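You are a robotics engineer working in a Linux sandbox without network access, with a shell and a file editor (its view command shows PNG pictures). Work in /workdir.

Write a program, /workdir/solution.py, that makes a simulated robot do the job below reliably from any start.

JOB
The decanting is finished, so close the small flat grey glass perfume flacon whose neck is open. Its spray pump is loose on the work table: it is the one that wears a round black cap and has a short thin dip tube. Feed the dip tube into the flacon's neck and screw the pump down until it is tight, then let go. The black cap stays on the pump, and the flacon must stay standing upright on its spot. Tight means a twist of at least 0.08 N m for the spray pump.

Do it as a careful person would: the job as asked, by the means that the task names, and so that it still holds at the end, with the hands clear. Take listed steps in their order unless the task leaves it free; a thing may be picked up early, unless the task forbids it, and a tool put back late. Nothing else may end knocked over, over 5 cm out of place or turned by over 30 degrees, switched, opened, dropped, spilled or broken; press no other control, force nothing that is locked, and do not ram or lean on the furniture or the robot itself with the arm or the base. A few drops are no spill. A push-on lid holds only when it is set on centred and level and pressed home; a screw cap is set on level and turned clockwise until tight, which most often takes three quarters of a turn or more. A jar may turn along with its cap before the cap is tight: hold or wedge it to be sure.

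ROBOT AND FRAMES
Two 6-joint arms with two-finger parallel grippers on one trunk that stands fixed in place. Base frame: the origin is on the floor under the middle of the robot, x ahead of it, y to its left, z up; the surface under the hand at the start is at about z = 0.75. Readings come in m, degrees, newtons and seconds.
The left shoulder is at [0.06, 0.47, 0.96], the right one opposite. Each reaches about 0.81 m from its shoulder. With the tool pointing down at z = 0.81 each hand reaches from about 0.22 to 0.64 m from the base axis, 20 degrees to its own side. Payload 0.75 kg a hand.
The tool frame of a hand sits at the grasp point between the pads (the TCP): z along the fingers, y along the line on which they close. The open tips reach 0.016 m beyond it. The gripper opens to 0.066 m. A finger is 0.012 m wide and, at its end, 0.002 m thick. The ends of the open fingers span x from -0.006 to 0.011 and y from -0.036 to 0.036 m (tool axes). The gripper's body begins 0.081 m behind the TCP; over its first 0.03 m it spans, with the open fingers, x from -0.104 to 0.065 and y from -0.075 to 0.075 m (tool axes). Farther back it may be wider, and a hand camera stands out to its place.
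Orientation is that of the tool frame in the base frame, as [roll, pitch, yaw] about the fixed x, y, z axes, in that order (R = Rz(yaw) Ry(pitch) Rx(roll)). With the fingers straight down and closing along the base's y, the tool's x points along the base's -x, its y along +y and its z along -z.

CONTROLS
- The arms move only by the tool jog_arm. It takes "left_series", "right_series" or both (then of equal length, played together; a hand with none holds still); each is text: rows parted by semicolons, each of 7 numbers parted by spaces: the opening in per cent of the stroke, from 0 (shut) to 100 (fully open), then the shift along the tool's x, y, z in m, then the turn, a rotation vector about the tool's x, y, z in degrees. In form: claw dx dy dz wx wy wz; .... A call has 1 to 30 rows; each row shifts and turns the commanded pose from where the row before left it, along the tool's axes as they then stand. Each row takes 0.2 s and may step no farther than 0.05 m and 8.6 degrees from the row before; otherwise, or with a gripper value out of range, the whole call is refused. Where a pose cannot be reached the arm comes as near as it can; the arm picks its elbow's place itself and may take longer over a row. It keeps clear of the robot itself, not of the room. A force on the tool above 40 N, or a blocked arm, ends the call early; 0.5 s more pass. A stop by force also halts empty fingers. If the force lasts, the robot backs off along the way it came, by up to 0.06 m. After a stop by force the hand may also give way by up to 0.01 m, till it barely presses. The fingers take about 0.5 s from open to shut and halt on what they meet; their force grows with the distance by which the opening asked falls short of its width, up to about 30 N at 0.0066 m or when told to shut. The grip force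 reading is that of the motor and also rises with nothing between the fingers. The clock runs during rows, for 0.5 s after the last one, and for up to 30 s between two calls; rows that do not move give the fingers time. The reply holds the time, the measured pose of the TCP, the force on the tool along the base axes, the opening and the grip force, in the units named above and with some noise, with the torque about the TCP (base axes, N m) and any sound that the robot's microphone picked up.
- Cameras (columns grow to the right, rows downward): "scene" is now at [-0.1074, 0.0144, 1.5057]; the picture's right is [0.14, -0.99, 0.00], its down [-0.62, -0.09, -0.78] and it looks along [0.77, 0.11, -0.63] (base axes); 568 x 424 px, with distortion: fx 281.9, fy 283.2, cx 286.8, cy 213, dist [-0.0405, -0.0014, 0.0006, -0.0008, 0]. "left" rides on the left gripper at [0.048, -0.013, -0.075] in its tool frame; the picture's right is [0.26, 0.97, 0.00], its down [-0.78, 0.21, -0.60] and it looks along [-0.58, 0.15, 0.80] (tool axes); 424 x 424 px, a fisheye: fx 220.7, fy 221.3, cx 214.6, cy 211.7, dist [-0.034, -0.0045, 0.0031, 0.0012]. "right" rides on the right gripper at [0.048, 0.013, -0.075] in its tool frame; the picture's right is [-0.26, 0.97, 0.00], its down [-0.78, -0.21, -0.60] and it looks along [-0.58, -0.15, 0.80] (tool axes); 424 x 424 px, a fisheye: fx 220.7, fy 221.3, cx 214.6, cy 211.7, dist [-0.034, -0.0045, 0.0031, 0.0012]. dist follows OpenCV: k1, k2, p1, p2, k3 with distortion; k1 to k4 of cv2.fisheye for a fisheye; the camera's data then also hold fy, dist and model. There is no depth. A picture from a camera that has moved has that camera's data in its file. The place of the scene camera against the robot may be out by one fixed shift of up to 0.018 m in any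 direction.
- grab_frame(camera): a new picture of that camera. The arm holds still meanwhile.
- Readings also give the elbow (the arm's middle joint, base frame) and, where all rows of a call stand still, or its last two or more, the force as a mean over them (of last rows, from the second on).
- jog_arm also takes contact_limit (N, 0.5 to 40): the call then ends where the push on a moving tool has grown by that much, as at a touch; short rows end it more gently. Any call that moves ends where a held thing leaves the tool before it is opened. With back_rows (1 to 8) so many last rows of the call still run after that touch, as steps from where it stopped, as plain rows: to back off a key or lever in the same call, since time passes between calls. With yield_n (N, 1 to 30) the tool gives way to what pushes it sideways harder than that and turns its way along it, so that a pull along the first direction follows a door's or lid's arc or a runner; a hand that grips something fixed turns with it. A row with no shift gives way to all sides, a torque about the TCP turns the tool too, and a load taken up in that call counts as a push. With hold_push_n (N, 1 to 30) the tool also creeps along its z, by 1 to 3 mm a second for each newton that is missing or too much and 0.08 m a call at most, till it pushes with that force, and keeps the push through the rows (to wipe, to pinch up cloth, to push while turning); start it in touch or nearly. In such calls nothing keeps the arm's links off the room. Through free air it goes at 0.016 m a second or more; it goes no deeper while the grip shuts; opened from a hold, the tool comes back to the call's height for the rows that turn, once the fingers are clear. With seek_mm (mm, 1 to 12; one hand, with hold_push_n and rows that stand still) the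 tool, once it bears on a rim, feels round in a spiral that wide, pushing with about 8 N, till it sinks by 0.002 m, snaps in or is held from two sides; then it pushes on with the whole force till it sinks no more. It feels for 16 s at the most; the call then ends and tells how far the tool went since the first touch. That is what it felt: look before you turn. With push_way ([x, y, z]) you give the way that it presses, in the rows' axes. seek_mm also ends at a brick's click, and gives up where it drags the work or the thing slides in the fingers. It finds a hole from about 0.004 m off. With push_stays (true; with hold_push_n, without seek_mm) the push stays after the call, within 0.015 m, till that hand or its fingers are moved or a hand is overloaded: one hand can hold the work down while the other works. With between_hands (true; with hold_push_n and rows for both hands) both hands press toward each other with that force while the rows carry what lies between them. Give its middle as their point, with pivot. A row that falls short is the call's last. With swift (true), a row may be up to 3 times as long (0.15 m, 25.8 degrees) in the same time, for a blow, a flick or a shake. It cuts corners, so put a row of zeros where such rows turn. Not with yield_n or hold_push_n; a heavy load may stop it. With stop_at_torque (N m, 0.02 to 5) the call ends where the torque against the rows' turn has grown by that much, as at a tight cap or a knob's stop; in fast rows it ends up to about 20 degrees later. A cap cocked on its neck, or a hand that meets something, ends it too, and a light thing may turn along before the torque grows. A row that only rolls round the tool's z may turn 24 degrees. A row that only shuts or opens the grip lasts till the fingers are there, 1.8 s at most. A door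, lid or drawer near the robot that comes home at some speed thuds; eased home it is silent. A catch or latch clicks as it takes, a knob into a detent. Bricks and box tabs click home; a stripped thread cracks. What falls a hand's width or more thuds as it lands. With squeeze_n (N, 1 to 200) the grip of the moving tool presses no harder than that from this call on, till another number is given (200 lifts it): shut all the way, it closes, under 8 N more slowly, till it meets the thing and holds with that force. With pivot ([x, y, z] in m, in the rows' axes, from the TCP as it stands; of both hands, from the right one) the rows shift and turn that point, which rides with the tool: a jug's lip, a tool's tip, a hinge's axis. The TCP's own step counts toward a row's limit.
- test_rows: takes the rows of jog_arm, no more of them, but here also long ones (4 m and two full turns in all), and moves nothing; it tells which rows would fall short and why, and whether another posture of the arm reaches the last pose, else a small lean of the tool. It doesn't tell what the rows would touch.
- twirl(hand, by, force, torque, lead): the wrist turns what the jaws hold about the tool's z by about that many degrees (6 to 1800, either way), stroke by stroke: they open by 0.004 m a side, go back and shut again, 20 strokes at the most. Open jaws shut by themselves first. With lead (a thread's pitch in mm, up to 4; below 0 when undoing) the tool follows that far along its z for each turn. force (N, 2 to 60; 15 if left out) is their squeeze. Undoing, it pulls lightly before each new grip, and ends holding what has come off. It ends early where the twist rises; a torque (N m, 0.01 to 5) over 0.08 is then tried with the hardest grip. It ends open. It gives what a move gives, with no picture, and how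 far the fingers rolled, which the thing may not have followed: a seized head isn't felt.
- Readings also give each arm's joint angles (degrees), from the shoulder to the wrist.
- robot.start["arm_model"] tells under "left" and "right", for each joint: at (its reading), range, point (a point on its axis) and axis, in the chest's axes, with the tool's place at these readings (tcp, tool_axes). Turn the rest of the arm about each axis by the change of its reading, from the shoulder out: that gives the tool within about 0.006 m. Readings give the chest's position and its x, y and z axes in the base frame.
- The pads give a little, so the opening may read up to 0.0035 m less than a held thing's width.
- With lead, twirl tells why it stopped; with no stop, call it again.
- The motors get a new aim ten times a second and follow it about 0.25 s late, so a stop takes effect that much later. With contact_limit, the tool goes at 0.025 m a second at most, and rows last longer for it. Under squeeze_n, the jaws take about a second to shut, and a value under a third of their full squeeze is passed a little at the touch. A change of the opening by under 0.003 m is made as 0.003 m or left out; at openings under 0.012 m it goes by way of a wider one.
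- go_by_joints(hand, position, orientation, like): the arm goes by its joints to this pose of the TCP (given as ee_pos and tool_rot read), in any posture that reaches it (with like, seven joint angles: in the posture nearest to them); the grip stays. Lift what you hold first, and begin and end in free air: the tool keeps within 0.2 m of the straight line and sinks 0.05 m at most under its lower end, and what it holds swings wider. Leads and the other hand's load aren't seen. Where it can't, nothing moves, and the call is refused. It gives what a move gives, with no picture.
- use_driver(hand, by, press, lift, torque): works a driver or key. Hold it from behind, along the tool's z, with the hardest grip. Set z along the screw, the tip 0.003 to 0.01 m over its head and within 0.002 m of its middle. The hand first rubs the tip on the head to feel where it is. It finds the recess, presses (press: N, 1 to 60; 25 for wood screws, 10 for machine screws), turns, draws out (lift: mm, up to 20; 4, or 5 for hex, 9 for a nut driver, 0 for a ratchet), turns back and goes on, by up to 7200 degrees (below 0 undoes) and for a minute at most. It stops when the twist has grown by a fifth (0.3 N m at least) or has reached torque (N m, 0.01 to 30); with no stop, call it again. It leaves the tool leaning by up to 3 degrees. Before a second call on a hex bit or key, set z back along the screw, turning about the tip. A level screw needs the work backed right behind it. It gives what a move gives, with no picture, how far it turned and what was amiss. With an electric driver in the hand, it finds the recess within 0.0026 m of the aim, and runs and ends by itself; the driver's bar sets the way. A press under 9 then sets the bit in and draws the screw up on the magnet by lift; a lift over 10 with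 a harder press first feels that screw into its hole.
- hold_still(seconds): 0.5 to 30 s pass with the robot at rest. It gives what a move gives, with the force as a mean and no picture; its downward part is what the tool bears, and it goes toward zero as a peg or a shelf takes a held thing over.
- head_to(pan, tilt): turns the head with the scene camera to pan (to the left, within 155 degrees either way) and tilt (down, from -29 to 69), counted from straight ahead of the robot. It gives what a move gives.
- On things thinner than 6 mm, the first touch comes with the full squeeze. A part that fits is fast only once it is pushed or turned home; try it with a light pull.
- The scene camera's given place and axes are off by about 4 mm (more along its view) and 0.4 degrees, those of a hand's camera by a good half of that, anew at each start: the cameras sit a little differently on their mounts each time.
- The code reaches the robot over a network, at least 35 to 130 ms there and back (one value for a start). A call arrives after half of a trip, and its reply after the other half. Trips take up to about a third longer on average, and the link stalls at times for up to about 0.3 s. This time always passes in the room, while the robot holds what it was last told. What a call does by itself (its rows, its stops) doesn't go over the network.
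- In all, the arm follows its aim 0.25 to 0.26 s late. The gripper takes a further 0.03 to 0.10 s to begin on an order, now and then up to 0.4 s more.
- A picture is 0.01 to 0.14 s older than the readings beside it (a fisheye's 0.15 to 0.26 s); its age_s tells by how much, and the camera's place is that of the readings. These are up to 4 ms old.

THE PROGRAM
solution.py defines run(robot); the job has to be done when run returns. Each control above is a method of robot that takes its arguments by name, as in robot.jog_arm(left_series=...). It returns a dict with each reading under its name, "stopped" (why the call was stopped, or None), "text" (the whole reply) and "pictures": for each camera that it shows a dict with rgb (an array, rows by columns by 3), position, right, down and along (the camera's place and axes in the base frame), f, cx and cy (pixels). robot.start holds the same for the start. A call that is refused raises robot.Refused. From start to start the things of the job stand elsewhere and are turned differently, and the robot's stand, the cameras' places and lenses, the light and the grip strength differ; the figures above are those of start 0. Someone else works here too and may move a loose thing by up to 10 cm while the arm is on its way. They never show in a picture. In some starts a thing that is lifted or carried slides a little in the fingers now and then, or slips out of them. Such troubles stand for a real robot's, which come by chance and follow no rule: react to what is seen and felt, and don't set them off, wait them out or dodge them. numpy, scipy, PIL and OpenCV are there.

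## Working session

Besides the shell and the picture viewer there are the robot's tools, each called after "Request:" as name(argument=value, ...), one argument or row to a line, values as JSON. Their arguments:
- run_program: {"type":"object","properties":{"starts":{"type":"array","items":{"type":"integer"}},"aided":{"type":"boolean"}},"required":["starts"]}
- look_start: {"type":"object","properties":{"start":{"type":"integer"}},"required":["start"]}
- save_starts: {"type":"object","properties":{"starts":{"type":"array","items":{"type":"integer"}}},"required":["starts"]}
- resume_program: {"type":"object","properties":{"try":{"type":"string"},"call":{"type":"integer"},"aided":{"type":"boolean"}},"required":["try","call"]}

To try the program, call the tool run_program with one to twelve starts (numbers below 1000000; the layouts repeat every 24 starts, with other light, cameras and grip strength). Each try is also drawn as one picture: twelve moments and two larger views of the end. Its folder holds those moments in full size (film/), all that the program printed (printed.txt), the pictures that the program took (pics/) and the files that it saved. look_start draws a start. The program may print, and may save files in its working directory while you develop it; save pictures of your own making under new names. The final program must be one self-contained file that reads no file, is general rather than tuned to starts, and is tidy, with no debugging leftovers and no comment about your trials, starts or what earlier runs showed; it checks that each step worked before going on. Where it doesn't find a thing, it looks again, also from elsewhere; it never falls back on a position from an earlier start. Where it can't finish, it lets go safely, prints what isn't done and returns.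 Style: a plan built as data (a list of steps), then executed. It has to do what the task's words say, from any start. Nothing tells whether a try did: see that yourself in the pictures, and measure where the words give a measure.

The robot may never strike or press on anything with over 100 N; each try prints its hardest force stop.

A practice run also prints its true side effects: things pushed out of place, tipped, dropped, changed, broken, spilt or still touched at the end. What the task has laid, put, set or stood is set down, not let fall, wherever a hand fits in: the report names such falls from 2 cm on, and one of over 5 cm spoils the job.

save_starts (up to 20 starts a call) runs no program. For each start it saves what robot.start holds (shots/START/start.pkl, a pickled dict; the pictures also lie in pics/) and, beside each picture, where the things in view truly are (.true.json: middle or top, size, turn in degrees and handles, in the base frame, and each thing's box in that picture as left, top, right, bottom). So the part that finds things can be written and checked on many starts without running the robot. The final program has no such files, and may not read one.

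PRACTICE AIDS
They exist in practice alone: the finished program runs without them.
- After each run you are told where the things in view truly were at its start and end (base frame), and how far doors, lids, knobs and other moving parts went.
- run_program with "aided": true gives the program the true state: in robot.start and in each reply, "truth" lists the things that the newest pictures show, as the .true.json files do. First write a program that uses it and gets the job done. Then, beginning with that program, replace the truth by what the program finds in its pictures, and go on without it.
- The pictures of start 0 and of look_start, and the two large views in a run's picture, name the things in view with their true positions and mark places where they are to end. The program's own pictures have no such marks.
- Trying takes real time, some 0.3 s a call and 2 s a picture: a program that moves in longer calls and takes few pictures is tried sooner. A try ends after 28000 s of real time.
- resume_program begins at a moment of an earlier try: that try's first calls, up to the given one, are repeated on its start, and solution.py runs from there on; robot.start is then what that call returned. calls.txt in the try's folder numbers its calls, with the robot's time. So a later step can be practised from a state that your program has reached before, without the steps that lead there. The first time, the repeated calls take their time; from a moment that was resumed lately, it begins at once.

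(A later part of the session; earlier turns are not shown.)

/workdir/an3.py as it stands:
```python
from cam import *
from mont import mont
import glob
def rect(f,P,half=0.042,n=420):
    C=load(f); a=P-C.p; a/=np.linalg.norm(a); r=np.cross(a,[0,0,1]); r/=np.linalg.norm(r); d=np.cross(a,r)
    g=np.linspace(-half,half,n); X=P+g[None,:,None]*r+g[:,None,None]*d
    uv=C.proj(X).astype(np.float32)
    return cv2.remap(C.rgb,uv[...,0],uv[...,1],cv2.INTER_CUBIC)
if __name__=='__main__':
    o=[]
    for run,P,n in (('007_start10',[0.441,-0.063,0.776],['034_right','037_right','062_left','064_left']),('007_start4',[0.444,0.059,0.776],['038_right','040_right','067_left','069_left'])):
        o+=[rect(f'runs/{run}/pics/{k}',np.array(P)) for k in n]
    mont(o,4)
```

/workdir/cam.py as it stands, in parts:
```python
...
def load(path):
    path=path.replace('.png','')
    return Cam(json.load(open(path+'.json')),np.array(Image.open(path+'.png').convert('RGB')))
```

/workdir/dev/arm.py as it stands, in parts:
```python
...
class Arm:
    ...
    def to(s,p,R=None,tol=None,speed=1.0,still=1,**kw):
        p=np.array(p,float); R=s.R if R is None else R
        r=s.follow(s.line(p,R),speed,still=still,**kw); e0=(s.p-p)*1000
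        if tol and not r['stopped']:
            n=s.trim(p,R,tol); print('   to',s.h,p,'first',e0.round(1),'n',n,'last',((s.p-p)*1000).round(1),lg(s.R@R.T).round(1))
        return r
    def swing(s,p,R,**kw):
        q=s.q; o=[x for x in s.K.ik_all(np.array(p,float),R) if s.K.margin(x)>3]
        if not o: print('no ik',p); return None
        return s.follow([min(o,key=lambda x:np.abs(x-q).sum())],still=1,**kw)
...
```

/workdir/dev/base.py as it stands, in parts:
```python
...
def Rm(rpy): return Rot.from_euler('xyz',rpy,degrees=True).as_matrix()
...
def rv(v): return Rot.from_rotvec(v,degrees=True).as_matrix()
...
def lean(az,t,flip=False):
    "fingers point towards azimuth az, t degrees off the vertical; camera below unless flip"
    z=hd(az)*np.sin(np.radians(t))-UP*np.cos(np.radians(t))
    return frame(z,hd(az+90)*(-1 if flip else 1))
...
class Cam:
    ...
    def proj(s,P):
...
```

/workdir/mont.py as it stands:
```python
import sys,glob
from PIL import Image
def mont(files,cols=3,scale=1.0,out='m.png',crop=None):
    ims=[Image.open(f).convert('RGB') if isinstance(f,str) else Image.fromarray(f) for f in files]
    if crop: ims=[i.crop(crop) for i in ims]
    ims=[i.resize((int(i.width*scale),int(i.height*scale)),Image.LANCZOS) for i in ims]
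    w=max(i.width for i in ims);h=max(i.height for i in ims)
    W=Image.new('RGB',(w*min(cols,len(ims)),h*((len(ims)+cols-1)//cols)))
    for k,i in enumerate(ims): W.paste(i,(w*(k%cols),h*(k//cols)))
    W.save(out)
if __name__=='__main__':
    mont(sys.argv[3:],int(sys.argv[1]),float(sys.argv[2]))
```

```bash
cd /workdir; cat runs/017_start22/printed.txt
```

```text
  turn rate 24 T 0.02 went 142.9 -0.34/0.02 Fz -2.7  
  turn rate 24 T 0.04 went 143.2 -0.06/-0.07 Fz -0.2  
  turn rate 24 T 0.07 went 143.2 -0.34/-0.02 Fz -0.1  
push 24 [  7.7 -10.5  19.9] [ 0.   0.6 -0.9]
  turn rate 24 T 0.12 went 70.7 0.00/0.12 Fz 3.3 stopped in row 4 ( 
     flacon [0.321, 0.038, 0.776] 2.0 0 cap [0.321, 0.038, 0.809] -9.0
push 24 [ 5.1 -8.5 21.2] [ 0.8  1.  -2.1]
  turn rate 24 T 0.08 went 65.4 0.00/0.08 Fz 1.1 stopped in row 4 ( 
     flacon [0.315, 0.039, 0.776] -27.0 0 cap [0.315, 0.039, 0.809] -58.0
push 24 [ 5.9 -6.8 20.8] [ 1.5  1.7 -2.6]
  turn rate 24 T 0.05 went 49.9 0.00/0.08 Fz 2.4 stopped in row 3 ( 
     flacon [0.312, 0.036, 0.776] -45.0 0 cap [0.311, 0.036, 0.809] -93.0
push 24 [ 4.3 -6.2 26.5] [ 0.   0.3 -1.4]
  turn rate 5 T 0.05 went 6.1 0.00/0.14 Fz 2.8 stopped in row 3 ( 
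     flacon [0.315, 0.037, 0.776] -44.0 0 cap [0.314, 0.037, 0.809] -98.0
push 24 [ 1.3 -2.1 24.2] [ 0.1  0.4 -0.5]
  turn rate 5 T 0.025 went 4.7 0.00/0.13 Fz 3.9 stopped in row 3 ( 
     flacon [0.315, 0.038, 0.776] -44.0 0 cap [0.314, 0.038, 0.809] -104.0
```

```bash
cd /workdir; python3 - <<'EOF'
from an3 import *
import glob
print(sorted(glob.glob('runs/007_start10/pics/*.png')),sorted(glob.glob('runs/007_start4/pics/*.png')))
o=[]
for run,P,n in (('007_start10',[0.441,-0.063,0.776],['034_right','037_right','062_left','064_left']),('007_start4',[0.444,0.059,0.776],['038_right','040_right','067_left','069_left'])):
    o+=[rect(f'runs/{run}/pics/{k}',np.array(P),0.045,480) for k in n]
mont(o,4)
EOF
```

```text
['runs/007_start10/pics/000_left.png', 'runs/007_start10/pics/000_right.png', 'runs/007_start10/pics/000_scene.png', 'runs/007_start10/pics/005_right.png', 'runs/007_start10/pics/006_left.png', 'runs/007_start10/pics/007_scene.png', 'runs/007_start10/pics/014_right.png', 'runs/007_start10/pics/017_right.png', 'runs/007_start10/pics/024_right.png', 'runs/007_start10/pics/026_right.png', 'runs/007_start10/pics/034_right.png', 'runs/007_start10/pics/037_right.png', 'runs/007_start10/pics/042_left.png', 'runs/007_start10/pics/044_left.png', 'runs/007_start10/pics/049_left.png', 'runs/007_start10/pics/052_left.png', 'runs/007_start10/pics/062_left.png', 'runs/007_start10/pics/064_left.png'] ['runs/007_start4/pics/000_left.png', 'runs/007_start4/pics/000_right.png', 'runs/007_start4/pics/000_scene.png', 'runs/007_start4/pics/005_right.png', 'runs/007_start4/pics/006_left.png', 'runs/007_start4/pics/007_scene.png', 'runs/007_start4/pics/014_right.png', 'runs/007_start4/pics/017_right.png', 'runs/007_start4/pics/024_right.png', 'runs/007_start4/pics/026_right.png', 'runs/007_start4/pics/038_right.png',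 'runs/007_start4/pics/040_right.png', 'runs/007_start4/pics/046_left.png', 'runs/007_start4/pics/048_left.png', 'runs/007_start4/pics/055_left.png', 'runs/007_start4/pics/058_left.png', 'runs/007_start4/pics/067_left.png', 'runs/007_start4/pics/069_left.png']
```

View /workdir/m.png

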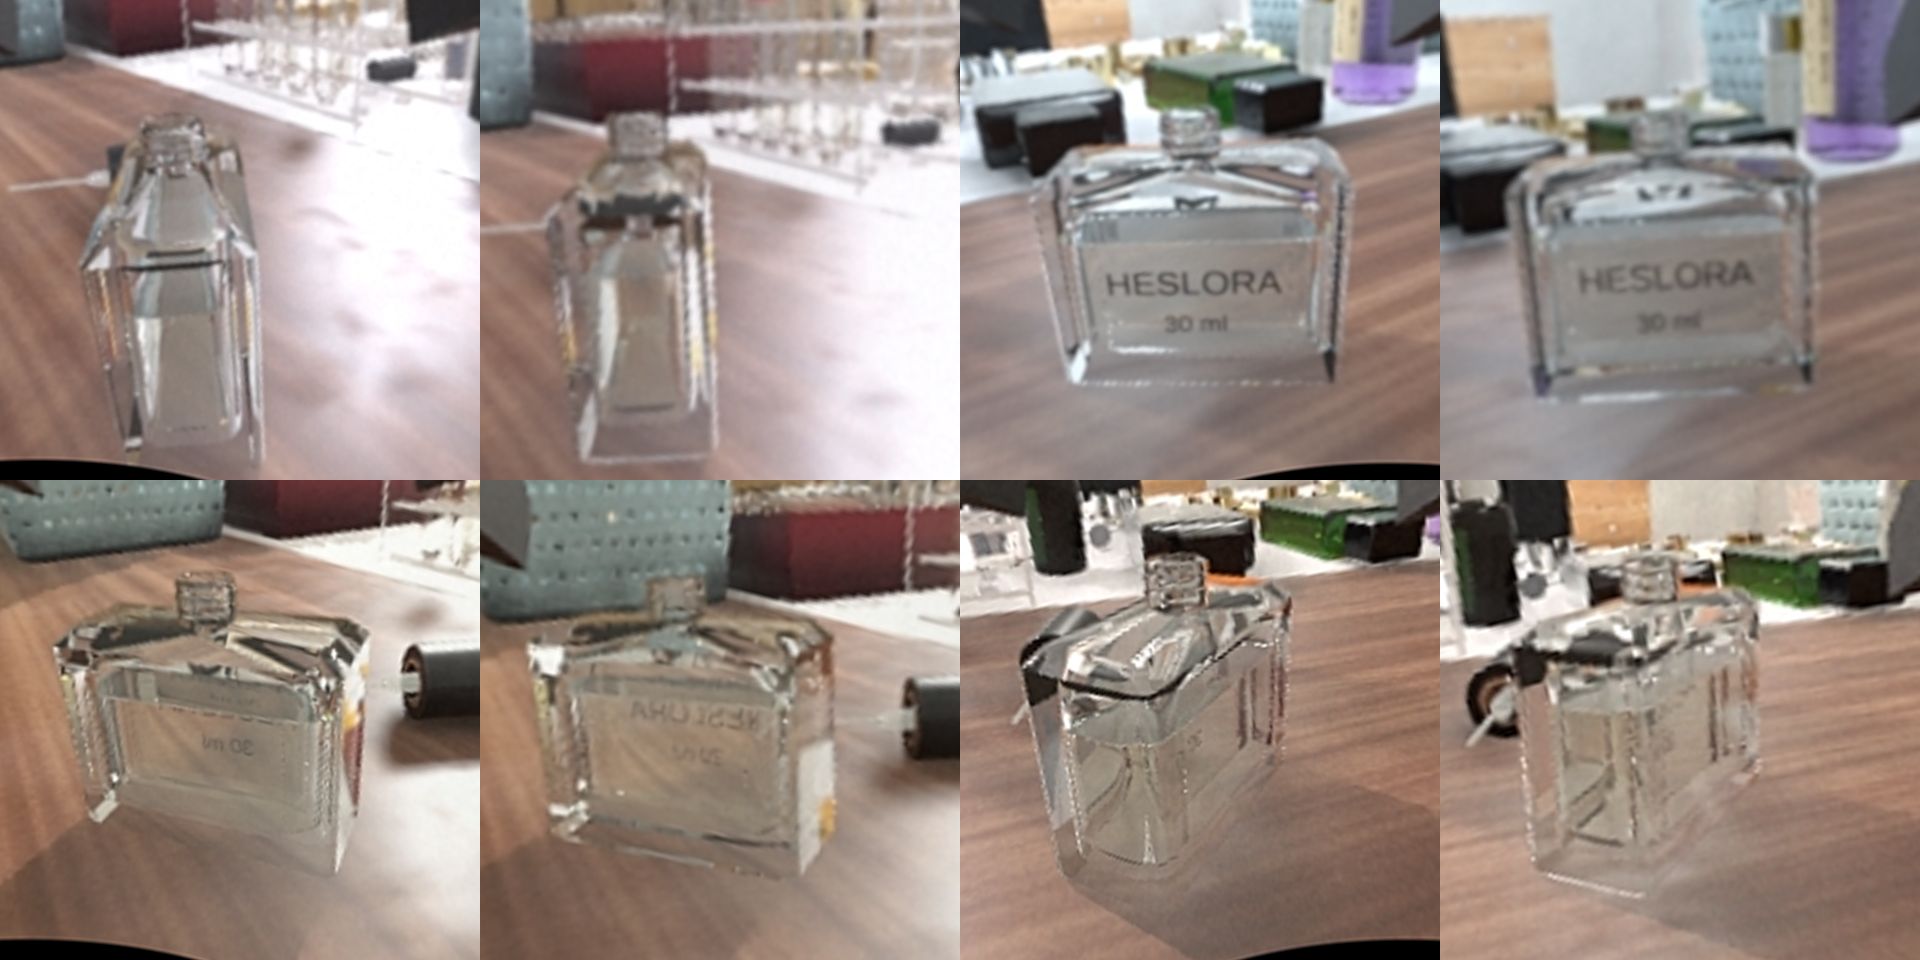

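```bash
cd /workdir; python3 - <<'EOF'
from an3 import *
o=[]
for run,P,n in (('007_start10',[0.441,-0.063,0.786],['024_right','026_right','049_left','052_left']),('007_start4',[0.444,0.059,0.786],['024_right','026_right','055_left','058_left'])):
    o+=[rect(f'runs/{run}/pics/{k}',np.array(P),0.045,480) for k in n]
mont(o,4)
EOF
```

```text
(no output)
```

View /workdir/m.png

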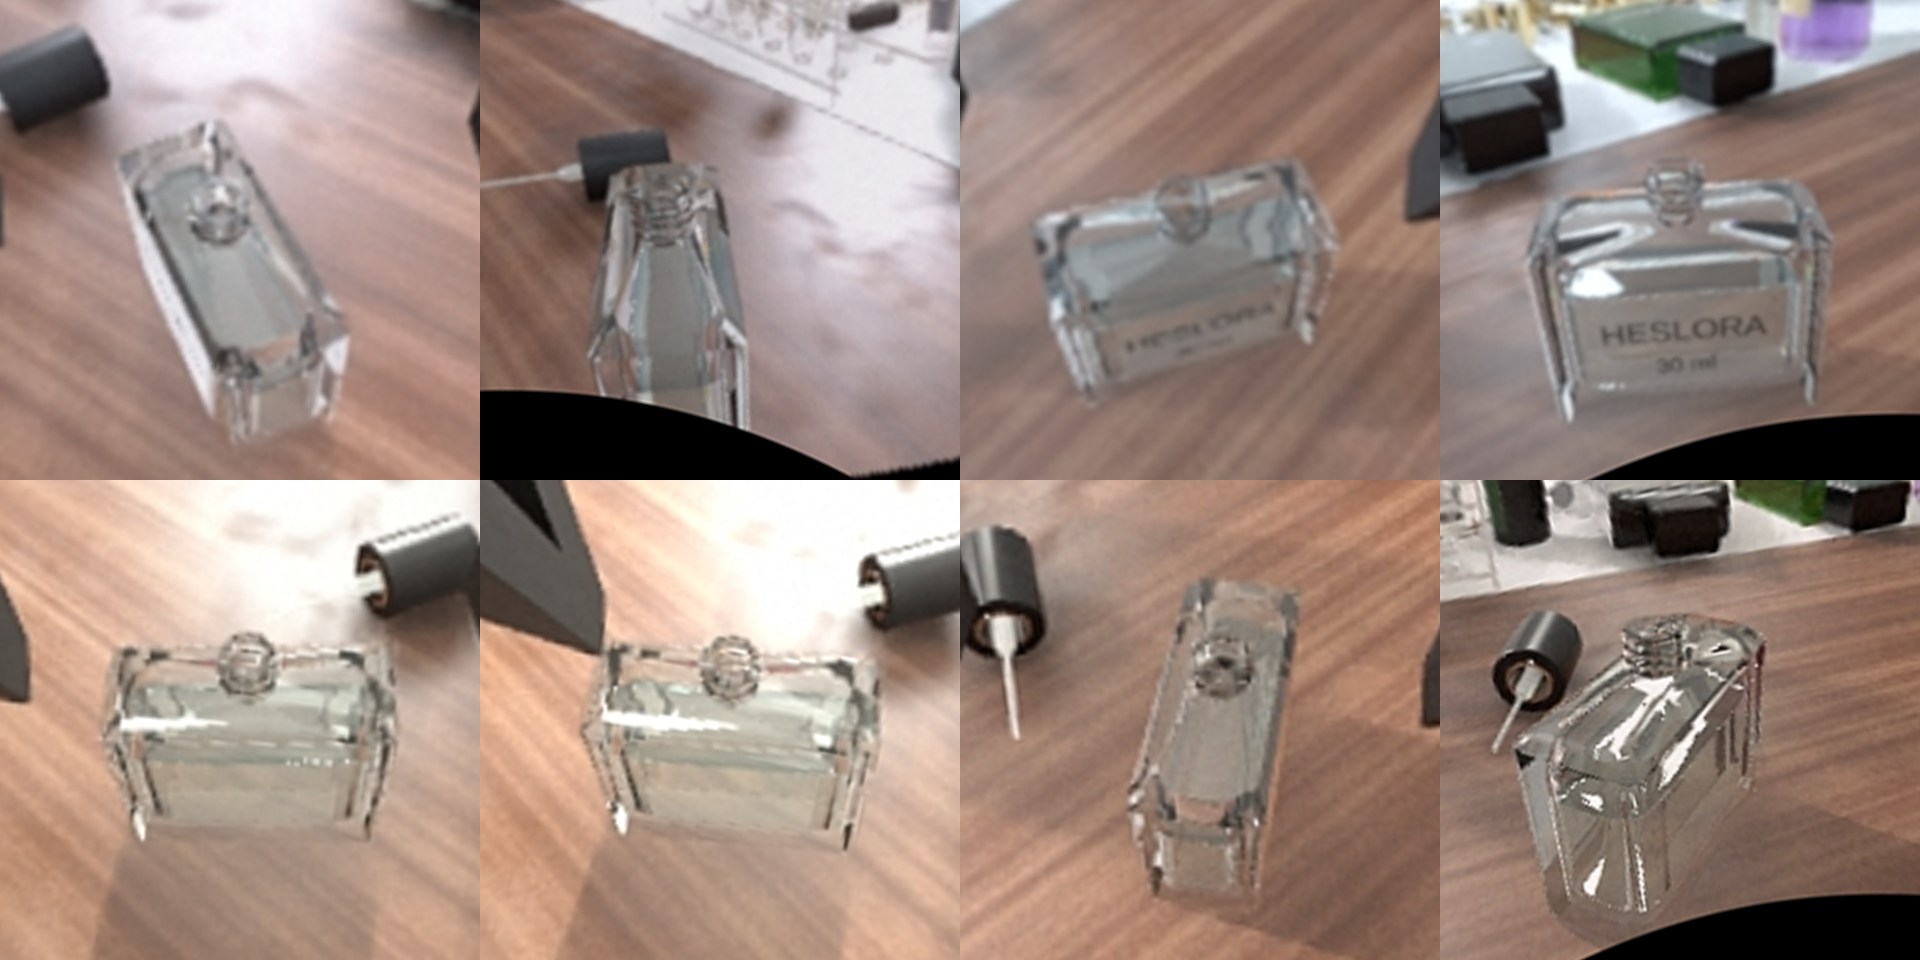

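```bash
cd /workdir; cat > dev/exp4.py <<'EOF'
def run(robot):
    st={'r':robot.start,'truth':robot.start['truth']}; L=Arm(robot,'left',st); A=Arm(robot,'right',st); log=[]
    def shot(H):
        r=robot.grab_frame(camera=H.h); d=dict(r['pictures'][H.h]); log.append((H.h,H.q,H.qc.copy(),H.p,H.R,d,r['truth']))
    for H,O,sg in ((A,L,-1),(L,A,1)):
        O.swing([0.22,-sg*0.36,1.08],lean(sg*35,10))
        shot(H)
        for p,az,t in (([0.40,0,0.90],-50,5),([0.40,0,0.90],-50,30),([0.40,0,0.90],-50,55),([0.40,0,0.90],-10,55),([0.40,0,0.90],-10,30),([0.40,0,0.90],-90,30),([0.40,0,0.90],-90,55),
                       ([0.30,0.1,0.90],-50,55),([0.30,0.1,0.90],-50,10),([0.30,0.1,0.90],10,2),([0.30,0.1,0.90],-110,2),([0.45,-0.05,0.90],-50,25),([0.45,-0.05,0.88],-50,25),([0.45,-0.05,0.90],-50,25),([0.40,0,0.90],-50,5)):
            H.swing(np.array(p)*[1,sg,1],lean(az*sg,t)); shot(H)
        H.to(H.p+[-0.05,sg*0.1,0.12])
    pickle.dump(log,open('log.pkl','wb'))
EOF
cat dev/base.py dev/kin.py dev/arm.py dev/exp4.py > solution.py
```

```text
(no output)
```

Request:
run_program(
  starts=[1,12,19],
  aided=true,
)

```text
start 1: the program ran to its end; ended at 85 s after 66 calls; force stops 0; side effects: none; picture: runs/018_start1/film.png
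truly, at the start (base frame, m): small perfume flacon middle [0.37, -0.11, 0.776], turned -68.0 degrees; toner cap middle [0.601, -0.264, 0.918], turned 178.0 degrees; round flacon cap middle [0.474, 0.02, 0.76], turned -114.0 degrees; test tube middle [0.596, 0.067, 0.832], turned 90.0 degrees; test tube middle [0.598, 0.092, 0.832], turned 90.0 degrees; toner bottle middle [0.601, -0.264, 0.835], turned 178.0 degrees; test tube middle [0.6, 0.117, 0.832], turned 90.0 degrees; test tube middle [0.602, 0.142, 0.832], turned 90.0 degrees; test tube middle [0.603, 0.167, 0.832], turned 90.0 degrees; flacon cap middle [0.579, -0.179, 0.764], turned 93.0 degrees; sample cap middle [0.633, -0.239, 0.815], turned 90.0 degrees; flacon cap middle [0.583, -0.071, 0.764], turned 84.0 degrees; sample cap middle [0.642, -0.261, 0.814], turned 90.0 degrees; test tube rack middle [0.613, 0.104, 0.786], turned 86.0 degrees; white-capped sample tube middle [0.633, -0.239, 0.781], turned 90.0 degrees; dropper cap middle [0.647, 0.0, 0.806], turned 125.0 degrees
truly, at the end (base frame, m): small perfume flacon middle [0.37, -0.11, 0.776], turned -68.0 degrees; spray pump middle [0.451, 0.031, 0.76], turned -114.0 degrees; round flacon cap middle [0.474, 0.02, 0.76], turned -114.0 degrees; test tube middle [0.598, 0.092, 0.832], turned 90.0 degrees; test tube middle [0.596, 0.067, 0.832], turned 90.0 degrees; test tube middle [0.6, 0.117, 0.832], turned 90.0 degrees; test tube middle [0.602, 0.142, 0.832], turned 90.0 degrees; test tube middle [0.603, 0.167, 0.832], turned 90.0 degrees; square sample cap middle [0.631, 0.14, 0.842], turned 86.0 degrees; square sample cap middle [0.632, 0.165, 0.838], turned 98.0 degrees; wide sample cap middle [0.627, 0.09, 0.82], turned 90.0 degrees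; test tube rack middle [0.613, 0.104, 0.786], turned 86.0 degrees; yellow-capped sample vial middle [0.631, 0.14, 0.798], turned 86.0 degrees; gold-capped sample vial middle [0.627, 0.09, 0.787], turned 90.0 degrees; red-capped sample vial middle [0.632, 0.165, 0.796], turned 98.0 degrees; dropper cap middle [0.647, 0.0, 0.806], turned 125.0 degrees

start 12: the program ran to its end; ended at 85 s after 66 calls; force stops 0; side effects: none; picture: runs/018_start12/film.png
truly, at the start (base frame, m): small perfume flacon middle [0.431, -0.113, 0.776], turned -173.0 degrees; round flacon cap middle [0.474, 0.02, 0.76], turned -114.0 degrees; test tube middle [0.596, 0.067, 0.832], turned 90.0 degrees; test tube middle [0.598, 0.092, 0.832], turned 90.0 degrees; test tube middle [0.6, 0.117, 0.832], turned 90.0 degrees; test tube middle [0.602, 0.142, 0.832], turned 90.0 degrees; test tube middle [0.603, 0.167, 0.832], turned 90.0 degrees; toner cap middle [0.601, -0.264, 0.918], turned 178.0 degrees; square sample cap middle [0.631, 0.14, 0.842], turned 86.0 degrees; square sample cap middle [0.632, 0.165, 0.838], turned 98.0 degrees; test tube rack middle [0.613, 0.104, 0.786], turned 86.0 degrees; dropper cap middle [0.646, -0.001, 0.806], turned 125.0 degrees; flacon cap middle [0.583, -0.071, 0.764], turned 84.0 degrees; toner bottle middle [0.601, -0.264, 0.835], turned 178.0 degrees; dropper cap middle [0.666, 0.034, 0.804], turned 120.0 degrees; flacon cap middle [0.579, -0.179, 0.764], turned 93.0 degrees
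truly, at the end (base frame, m): small perfume flacon middle [0.431, -0.113, 0.776], turned -173.0 degrees; spray pump middle [0.451, 0.03, 0.76], turned -114.0 degrees; round flacon cap middle [0.474, 0.02, 0.76], turned -114.0 degrees; test tube middle [0.598, 0.092, 0.832], turned 90.0 degrees; test tube middle [0.596, 0.067, 0.832], turned 90.0 degrees; test tube middle [0.6, 0.117, 0.832], turned 90.0 degrees; test tube middle [0.602, 0.142, 0.832], turned 90.0 degrees; test tube middle [0.603, 0.167, 0.832], turned 90.0 degrees; square sample cap middle [0.631, 0.14, 0.842], turned 86.0 degrees; wide sample cap middle [0.627, 0.09, 0.82], turned 90.0 degrees; square sample cap middle [0.632, 0.165, 0.838], turned 98.0 degrees; test tube rack middle [0.613, 0.104, 0.786], turned 86.0 degrees; yellow-capped sample vial middle [0.631, 0.14, 0.798], turned 86.0 degrees; gold-capped sample vial middle [0.627, 0.09, 0.787], turned 90.0 degrees; dropper cap middle [0.646, -0.001, 0.806], turned 125.0 degrees; red-capped sample vial middle [0.632, 0.165, 0.796], turned 98.0 degrees

start 19: the program ran to its end; ended at 82 s after 66 calls; force stops 0; side effects: none; picture: runs/018_start19/film.png
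truly, at the start (base frame, m): small perfume flacon middle [0.409, -0.114, 0.776], turned 80.0 degrees; round flacon cap middle [0.474, 0.02, 0.76], turned -114.0 degrees; toner cap middle [0.601, -0.264, 0.918], turned 178.0 degrees; test tube middle [0.598, 0.092, 0.832], turned 90.0 degrees; test tube middle [0.6, 0.117, 0.832], turned 90.0 degrees; test tube middle [0.596, 0.067, 0.832], turned 90.0 degrees; test tube middle [0.602, 0.142, 0.832], turned 90.0 degrees; test tube middle [0.603, 0.167, 0.832], turned 90.0 degrees; test tube rack middle [0.613, 0.104, 0.786], turned 86.0 degrees; toner bottle middle [0.601, -0.264, 0.835], turned 178.0 degrees; flacon cap middle [0.579, -0.179, 0.764], turned 93.0 degrees; dropper cap middle [0.646, -0.001, 0.806], turned 125.0 degrees; flacon cap middle [0.583, -0.071, 0.764], turned 84.0 degrees; sample cap middle [0.633, -0.239, 0.815], turned 90.0 degrees; dropper cap middle [0.666, 0.034, 0.804], turned 120.0 degrees; dropper bottle middle [0.646, -0.001, 0.785], turned 125.0 degrees
truly, at the end (base frame, m): small perfume flacon middle [0.409, -0.114, 0.776], turned 80.0 degrees; spray pump middle [0.451, 0.03, 0.76], turned -114.0 degrees; round flacon cap middle [0.474, 0.02, 0.76], turned -114.0 degrees; test tube middle [0.596, 0.067, 0.832], turned 90.0 degrees; test tube middle [0.598, 0.092, 0.832], turned 90.0 degrees; test tube middle [0.6, 0.117, 0.832], turned 90.0 degrees; test tube middle [0.602, 0.142, 0.832], turned 90.0 degrees; test tube middle [0.603, 0.167, 0.832], turned 90.0 degrees; square sample cap middle [0.631, 0.14, 0.842], turned 86.0 degrees; square sample cap middle [0.632, 0.165, 0.838], turned 98.0 degrees; test tube rack middle [0.613, 0.104, 0.786], turned 86.0 degrees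; yellow-capped sample vial middle [0.631, 0.14, 0.798], turned 86.0 degrees; gold-capped sample vial middle [0.627, 0.09, 0.787], turned 90.0 degrees; dropper cap middle [0.646, -0.001, 0.806], turned 125.0 degrees; red-capped sample vial middle [0.632, 0.165, 0.796], turned 98.0 degrees; dropper cap middle [0.666, 0.034, 0.804], turned 120.0 degrees
```

```bash
cd /workdir; cat > an4.py <<'EOF'
exec(open('dev/base.py').read()); exec(open('dev/kin.py').read())
import sys
np.set_printoptions(precision=1,suppress=True,linewidth=180)
def corners(t):
    s=np.array(t['size'])/2; C=np.array([[a,b,c] for a in(-1,1) for b in(-1,1) for c in(-1,1)])*s
    R=rv([0,0,t['yaw']])@rv([t['tilt'],0,0]); return t['centre']+C@R.T
def solve(d,T,verbose=False):
    T=[t for t in T if 'box' in t and 'size' in t and 'basket' not in t['name'] and t['tilt'] in(0,90)]
    C=Cam(d); p0,R0=C.p.copy(),C.R.copy(); P=np.array([corners(t) for t in T]); B=np.array([t['box'] for t in T],float)
    def res(x):
        C.p=p0+x[:3]/1000; C.R=rv(x[3:])@R0; uv=C.proj(P); b=np.c_[uv.min(1),uv.max(1)]
        return (b-B)
    r=least_squares(lambda x:np.r_[res(x).ravel(),x[:3]/30],np.zeros(6),loss='cauchy',f_scale=8)
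    r=least_squares(lambda x:np.r_[res(x).ravel(),x[:3]/30],r.x,loss='cauchy',f_scale=1)
    e=res(r.x)
    if verbose:
        for t,k in zip(T,e): print(t['name'],t['box'],k)
    return r.x,np.median(np.abs(e)),len(T)
if __name__=='__main__':
    log=pickle.load(open('runs/018_start1/log.pkl','rb'))
    print(solve(log[3][5],log[3][6],True))
    for s in (1,12,19):
        log=pickle.load(open(f'runs/018_start{s}/log.pkl','rb'))
        for h,q,qc,p,R,d,T in log:
            x,e,n=solve(d,T); tcp=x[:3]+1000*(rv(x[3:])@(p-d['position'])-(p-d['position']))
            print(s,h[0],q.round(0),'w base',x[3:],'tool',R.T@x[3:],'tcp',tcp,'%.1f'%e,n)
EOF
python3 an4.py
```

```text
Traceback (most recent call last):
  File "/workdir/an4.py", line 21, in <module>
    print(solve(log[3][5],log[3][6],True))
          ~~~~~^^^^^^^^^^^^^^^^^^^^^^^^^^
  File "/workdir/an4.py", line 13, in solve
    r=least_squares(lambda x:np.r_[res(x).ravel(),x[:3]/30],np.zeros(6),loss='cauchy',f_scale=8)
  File "/workdir/an4.py", line 13, in <lambda>
    r=least_squares(lambda x:np.r_[res(x).ravel(),x[:3]/30],np.zeros(6),loss='cauchy',f_scale=8)
                                   ~~~^^^
  File "/workdir/an4.py", line 11, in res
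    C.p=p0+x[:3]/1000; C.R=rv(x[3:])@R0; uv=C.proj(P); b=np.c_[uv.min(1),uv.max(1)]
                                            ~~~~~~^^^
  File "<string>", line 29, in proj
ValueError: operands could not be broadcast together with shapes (0,) (3,) 
```

```bash
cd /workdir; python3 - <<'EOF'
import pickle
log=pickle.load(open('runs/018_start1/log.pkl','rb'))
print(log[3][5].keys()); print(log[3][6][:4]); print([sum('box' in t for t in l[6]) for l in log],[len(l[6]) for l in log])
EOF
ls runs/018_start1/pics | head; cat runs/018_start1/pics/003*json | head -c 900
```

```text
dict_keys(['position', 'right', 'down', 'along', 'f', 'cx', 'cy', 'fy', 'dist', 'model', 'age_s', 'rgb'])
[{'name': 'small perfume flacon', 'centre': [0.37, -0.11, 0.776], 'size': [0.054, 0.023, 0.052], 'yaw': -68.0, 'tilt': 0, 'foot_top_z': [0.75, 0.802]}, {'name': 'spray pump', 'centre': [0.451, 0.031, 0.76], 'size': [0.013, 0.013, 0.044], 'yaw': -114.0, 'tilt': 90, 'foot_top_z': [0.752, 0.769]}, {'name': 'round flacon cap', 'centre': [0.474, 0.02, 0.76], 'size': [0.022, 0.022, 0.028], 'yaw': -114.0, 'tilt': 90, 'foot_top_z': [0.747, 0.774]}, {'name': 'test tube', 'centre': [0.596, 0.067, 0.832], 'size': [0.015, 0.015, 0.15], 'yaw': 90.0, 'tilt': 0, 'foot_top_z': [0.757, 0.907]}]
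[0, 0, 0, 0, 0, 0, 0, 0, 0, 0, 0, 0, 0, 0, 0, 0, 0, 0, 0, 0, 0, 0, 0, 0, 0, 0, 0, 0, 0, 0, 0, 0] [16, 16, 16, 16, 16, 16, 16, 16, 16, 16, 16, 16, 16, 16, 16, 16, 7, 16, 16, 16, 16, 16, 16, 16, 16, 16, 16, 16, 16, 16, 16, 16]
000_left.json
000_left.png
000_right.json
000_right.png
000_scene.json
000_scene.png
002_right.json
002_right.png
005_right.json
005_right.pngcat: 'runs/018_start1/pics/003*json': No such file or directory
```

```bash
cd /workdir; cat > an5.py <<'EOF'
from an4 import *
import json
def get(i,h):
    S=pickle.load(open(f'shots/{i}/start.pkl','rb')); return S,S['pictures'][h],json.load(open(f'shots/{i}/pics/000_{h}.true.json'))['things']
S,d,T=get(1,'scene'); print(solve(d,T,True))
S,d,T=get(1,'right'); print(solve(d,T,True))
for h in('left','right'):
  for i in range(24):
    S,d,T=get(i,h); p=np.array(S[h+'_ee_pos']); R=Rm(S[h+'_tool_rot'])
    try: x,e,n=solve(d,T)
    except ValueError: continue
    tcp=x[:3]+1000*(rv(x[3:])@(p-d['position'])-(p-d['position']))
    print(i,h[0],np.array(S[h+'_joint angles']).round(0),'w',x[3:],'cam',x[:3],'tcp',tcp,'%.1f'%e,n)
EOF
python3 an5.py
```

```text
small perfume flacon [297, 149, 316, 169] [-0.4 -0.7  0.2  0.6]
toner cap [345, 65, 351, 71] [-1.2 -4.1  4.7  2.4]
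round flacon cap [259, 133, 267, 144] [-0.2 -0.6  1.3  0.7]
test tube [234, 90, 241, 114] [ -1.8 -15.1   2.5   0.1]
toner bottle [334, 66, 355, 112] [-2.  -4.9  3.9  0.5]
test tube [226, 90, 236, 114] [ -2.  -15.    0.4   0.1]
test tube [222, 90, 229, 114] [ -6.2 -15.    0.3   0.2]
test tube [211, 89, 221, 114] [ -3.4 -13.7   1.2   0.4]
flacon cap [312, 105, 324, 116] [-0.5 -0.7  0.3  0.2]
sample cap [332, 82, 337, 90] [-0.3  1.   0.   0.5]
flacon cap [282, 106, 292, 117] [ 0.7 -0.4  0.2 -0.2]
test tube rack [208, 89, 262, 119] [ 0.8 -1.8 -0.3 -0.3]
white-capped sample tube [330, 90, 336, 101] [-0.6 -4.   0.2  1.4]
dropper cap [262, 77, 268, 91] [-1.7 -2.1  2.3 12.2]
(array([20.5, 17.1, 40.5, -0.8,  1.9, -0.2]), np.float64(0.7332780958861065), 14)
small perfume flacon [236, 119, 272, 152] [-0.3 -0.1  0.4  1.1]
toner cap [198, 293, 215, 310] [-2.2 -2.1 -0.1 -0.2]
test tube [356, 223, 382, 254] [-10.1 -17.2   0.1  -0.3]
toner bottle [193, 237, 220, 298] [-4.1 -3.9  1.4 11.2]
test tube [364, 222, 391, 251] [-10.1 -17.8  -0.3  -0.2]
test tube [373, 221, 394, 244] [-11.4 -18.4   4.7   4. ]
test tube [382, 220, 394, 235] [-13.  -19.2  12.2   9.8]
flacon cap [232, 222, 251, 241] [-0.5 -0.5  0.9  0.8]
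sample cap [220, 264, 225, 274] [-1.  -0.3  1.2  0.8]
flacon cap [280, 213, 296, 230] [-0.  -0.2  0.6  1.3]
(array([ 1.7,  3.7,  9.9,  0.5,  3.4, -2. ]), np.float64(1.1495447599807846), 10)
0 l [53. 24.  0. 60.  0. 98. 53.] w [-1.9  0.8  1.9] cam [ 2.6 -4.2 10.5] tcp [ 1.1 -5.1  9.4] 0.9 9
1 l [61. 18.  0. 65.  0. 98. 61.] w [ 1.2  2.6 -4. ] cam [19.1 16.4 11.3] tcp [16.6 14.8  9.5] 0.6 13
2 l [53. 22.  0. 72.  0. 87. 53.] w [-0.7 -1.1  3.9] cam [-18.8 -10.8  -0.1] tcp [-18.4  -8.6   0.6] 1.1 14
3 l [40.  6.  0. 92.  0. 82. 40.] w [-1.  -2.  -3.7] cam [ 0.6 10.5  3.5] tcp [3.9 6.1 5. ] 0.4 8
4 l [19.  7.  0. 84.  0. 90. 19.] w [ 0.7 -0.  -1.3] cam [-3.7  8.6  1.3] tcp [-3.4  8.4  1.5] 0.8 8
5 l [54. 29.  0. 60. -0. 91. 54.] w [ 0.1 -1.3 -0.3] cam [10.3 34.  -4.5] tcp [12.1 33.9 -3.3] 1.1 10
6 l [41. 10.  0. 82.  0. 88. 41.] w [ 0.5  0.  -1.7] cam [12.3  0.2  5. ] tcp [12.7 -0.6  5.1] 0.7 10
7 l [43. 19.  0. 79.  0. 83. 43.] w [-3.4 -2.5 -4.9] cam [-21.2  24.6  -9.9] tcp [-17.3  16.   -8.3] 1.1 10
8 l [51. 10.  0. 77.  0. 94. 50.] w [-1.6  1.1 -1.5] cam [ 5.2 10.  -1.4] tcp [ 4.1  6.6 -2.6] 1.0 11
9 l [51. 11.  0. 75. -0. 95. 51.] w [-0.7  1.  -2.5] cam [ 5.1 15.2  1.6] tcp [ 4.3 12.3  0.6] 1.7 9
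10 l [61. 18.  0. 64.  0. 99. 60.] w [-0.9  1.2 -3.8] cam [ 2.9  3.4 12.1] tcp [ 2.1 -1.  10.9] 0.7 10
11 l [60. 15.  0. 69. -0. 97. 60.] w [-3.  -0.1 -0.4] cam [ 3.2 18.1 -3.7] tcp [ 3.4 13.8 -4.2] 0.8 6
12 l [54. 28.  0. 64.  0. 89. 54.] w [-3.1  3.2 -2.2] cam [ 5.9  2.2 14.8] tcp [ 2.1 -3.7 11.7] 1.2 14
13 l [44. 21.  0. 78.  0. 82. 44.] w [-3.7  3.  -2.6] cam [15.1 22.9  3.4] tcp [11.6 16.   0.4] 0.9 9
14 l [51. 14.  0. 72.  0. 94. 51.] w [-1.8 -0.5 -1. ] cam [ 3.6 24.7  0.8] tcp [ 4.5 21.6  0.9] 0.3 7
15 l [ 62.  27.   0.  50.   0. 104.  62.] w [-0.4 -1.2  0.9] cam [ 7.2 -1.6  8.6] tcp [ 8.6 -1.3  9.5] 1.0 12
16 l [34.  9.  0. 80.  0. 92. 34.] w [ 4.  -2.7 -2.1] cam [-5.4 -1.2 -1.8] tcp [-1.4  2.2  1.6] 0.8 11
17 l [42. 12.  0. 85.  0. 84. 42.] w [ 0.3 -1.4 -1.3] cam [-20.7   6.2 -20.6] tcp [-18.6   5.5 -19.3] 1.0 9
18 l [50.  8.  0. 81.  0. 92. 50.] w [-1.4  2.7 -1. ] cam [17.8  3.7  7.6] tcp [14.4  1.1  5.2] 0.5 8
19 l [52. 17.  0. 78.  0. 86. 52.] w [-4.1  0.7  1.3] cam [-6.1  0.7  7.4] tcp [-7.3 -3.6  6.1] 1.1 12
20 l [ 62.  27.   0.  49.   0. 105.  62.] w [ 2.6  0.2 -1.2] cam [19.8 10.7  6.4] tcp [19.9 13.1  6.9] 0.5 11
21 l [52. 16.  0. 79. -0. 86. 52.] w [-3.3  2.8  0.6] cam [-0.8 13.3 16.8] tcp [-4.5  9.5 14. ] 1.3 9
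22 l [40.  6.  0. 82.  0. 93. 40.] w [-1.4  0.2  0.9] cam [ 5.4 -8.4  5.2] tcp [ 5.  -9.4  4.8] 0.4 8
23 l [51. 12.  0. 80.  0. 89. 51.] w [ 0.9 -3.5 -4.7] cam [-13.2  14.2   3.1] tcp [-7.7 11.3  6.4] 0.7 8
0 r [51. 14.  0. 73.  0. 94. 51.] w [-1.7 -3.6 -2. ] cam [ -3.2  10.5 -10.8] tcp [ 0.9  6.6 -7.2] 1.3 8
1 r [50.  9.  0. 77. -0. 94. 50.] w [ 0.5  3.4 -2. ] cam [1.7 3.7 9.9] tcp [-3.3  2.8  7.1] 1.1 10
2 r [60. 10.  0. 73.  0. 98. 60.] w [-0.7 -3.1  1. ] cam [ 0.4 -6.2 -8.6] tcp [ 4.6 -6.3 -5.8] 1.7 8
3 r [53. 23.  0. 67.  0. 90. 53.] w [-3.2 -0.3  1.2] cam [-1.4  3.6 -0.3] tcp [-0.7  0.4  0.8] 1.6 11
4 r [54. 29.  0. 64. -0. 88. 54.] w [ 4.  18.4  1. ] cam [ 91.1 -44.   77.2] tcp [ 65.1 -37.7  65.3] 3.8 5
5 r [40.  4.  0. 88.  0. 88. 40.] w [-0.8  1.2 -2.6] cam [6.7 4.6 0.2] tcp [ 4.5  1.5 -0.6] 1.3 10
6 r [60. 13.  0. 70.  0. 98. 60.] w [-20.1  41.6 -16.1] cam [282.5 199.9 172. ] tcp [215.6 167.6 171.9] 1.5 6
7 r [40.  3.  0. 93.  0. 85. 40.] w [ -9.8 -13.4   5. ] cam [-63.5 -18.3 -73.8] tcp [-46.3 -25.  -58. ] 3.8 6
8 r [42. 14.  0. 81.  0. 85. 42.] w [-0.6  0.2  1.9] cam [-2.8  4.3 -3.4] tcp [-2.6  5.  -3.4] 1.2 13
9 r [43. 17.  0. 83. -0. 81. 43.] w [ 2.8  0.3 -3.5] cam [-14.8   5.3   3.1] tcp [-16.    6.1   2.2] 1.1 11
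10 r [51. 14.  0. 85.  0. 82. 51.] w [ 1.1  1.  -2.6] cam [ 0.9 -7.3  0.2] tcp [-1.  -7.9 -0.9] 1.0 12
11 r [43. 16.  0. 84.  0. 81. 42.] w [ 1.4  0.1 -0.4] cam [-9.9  9.9 -8.3] tcp [-10.1  11.4  -8.7] 1.4 13
12 r [51. 10.  0. 83.  0. 88. 50.] w [-0.7  4.3 -5.7] cam [ 4.3 -6.5 10.9] tcp [ -3.  -11.8   7.9] 2.4 8
13 r [43. 17.  0. 84.  0. 80. 43.] w [-1.2 -1.  -3.2] cam [6.4 4.  5. ] tcp [ 6.8 -0.1  6.1] 1.3 10
14 r [60.  9.  0. 76.  0. 96. 60.] w [ 0.6 -2.2  4.7] cam [ 24.3 -14.1  -4.8] tcp [28.1 -9.3 -3.1] 0.7 7
15 r [50.  8.  0. 79.  0. 93. 50.] w [-3.6 -3.   0.1] cam [-4.5  1.5 -9.5] tcp [-0.6 -3.  -6.1] 1.3 12
16 r [53. 23.  0. 71.  0. 87. 53.] w [-1.4 13.5  3.7] cam [ 75.9 -25.9  79.2] tcp [ 57.9 -25.4  70.4] 4.6 12
17 r [51. 13.  0. 85.  0. 82. 51.] w [ 0.6  2.1 -1.3] cam [11.5 -5.8 11.1] tcp [ 8.4 -6.   9.3] 1.5 9
18 r [51. 11.  0. 78.  0. 92. 51.] w [-1.5 -2.1 -1.6] cam [-7.4  9.  -3. ] tcp [-5.2  5.6 -0.9] 0.9 11
19 r [51. 11.  0. 80.  0. 90. 51.] w [0.2 1.8 1.2] cam [ 5.9 -9.2  7.3] tcp [ 3.8 -8.   5.8] 2.1 12
20 r [50.  8.  0. 78. -0. 94. 50.] w [-4.4  3.9  0.2] cam [ 4.3  3.9 -6.2] tcp [-0.8 -1.7 -8. ] 1.1 11
21 r [50.  9.  0. 81.  0. 90. 50.] w [-0.8 -0.3  3.5] cam [ -9.7   6.  -12.7] tcp [ -8.6   7.9 -12.3] 1.0 11
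22 r [53. 22.  0. 68. -0. 90. 53.] w [-1.5  2.  -3.5] cam [ 1.4 18.6 -6.1] tcp [-2.1 13.9 -7.3] 1.0 10
23 r [53. 21.  0. 77.  0. 83. 52.] w [ 0.6 -3.7  0.5] cam [-8.6  7.4 -4. ] tcp [-3.8  8.6 -0.9] 1.7 13
```

```bash
cd /workdir; python3 - <<'EOF'
import pickle
from mont import mont
log=pickle.load(open('runs/018_start12/log.pkl','rb'))
mont([l[5]['rgb'] for l in log[1:13]]+[l[5]['rgb'] for l in log[17:20]],5,0.92)
EOF
```

```text
(no output)
```

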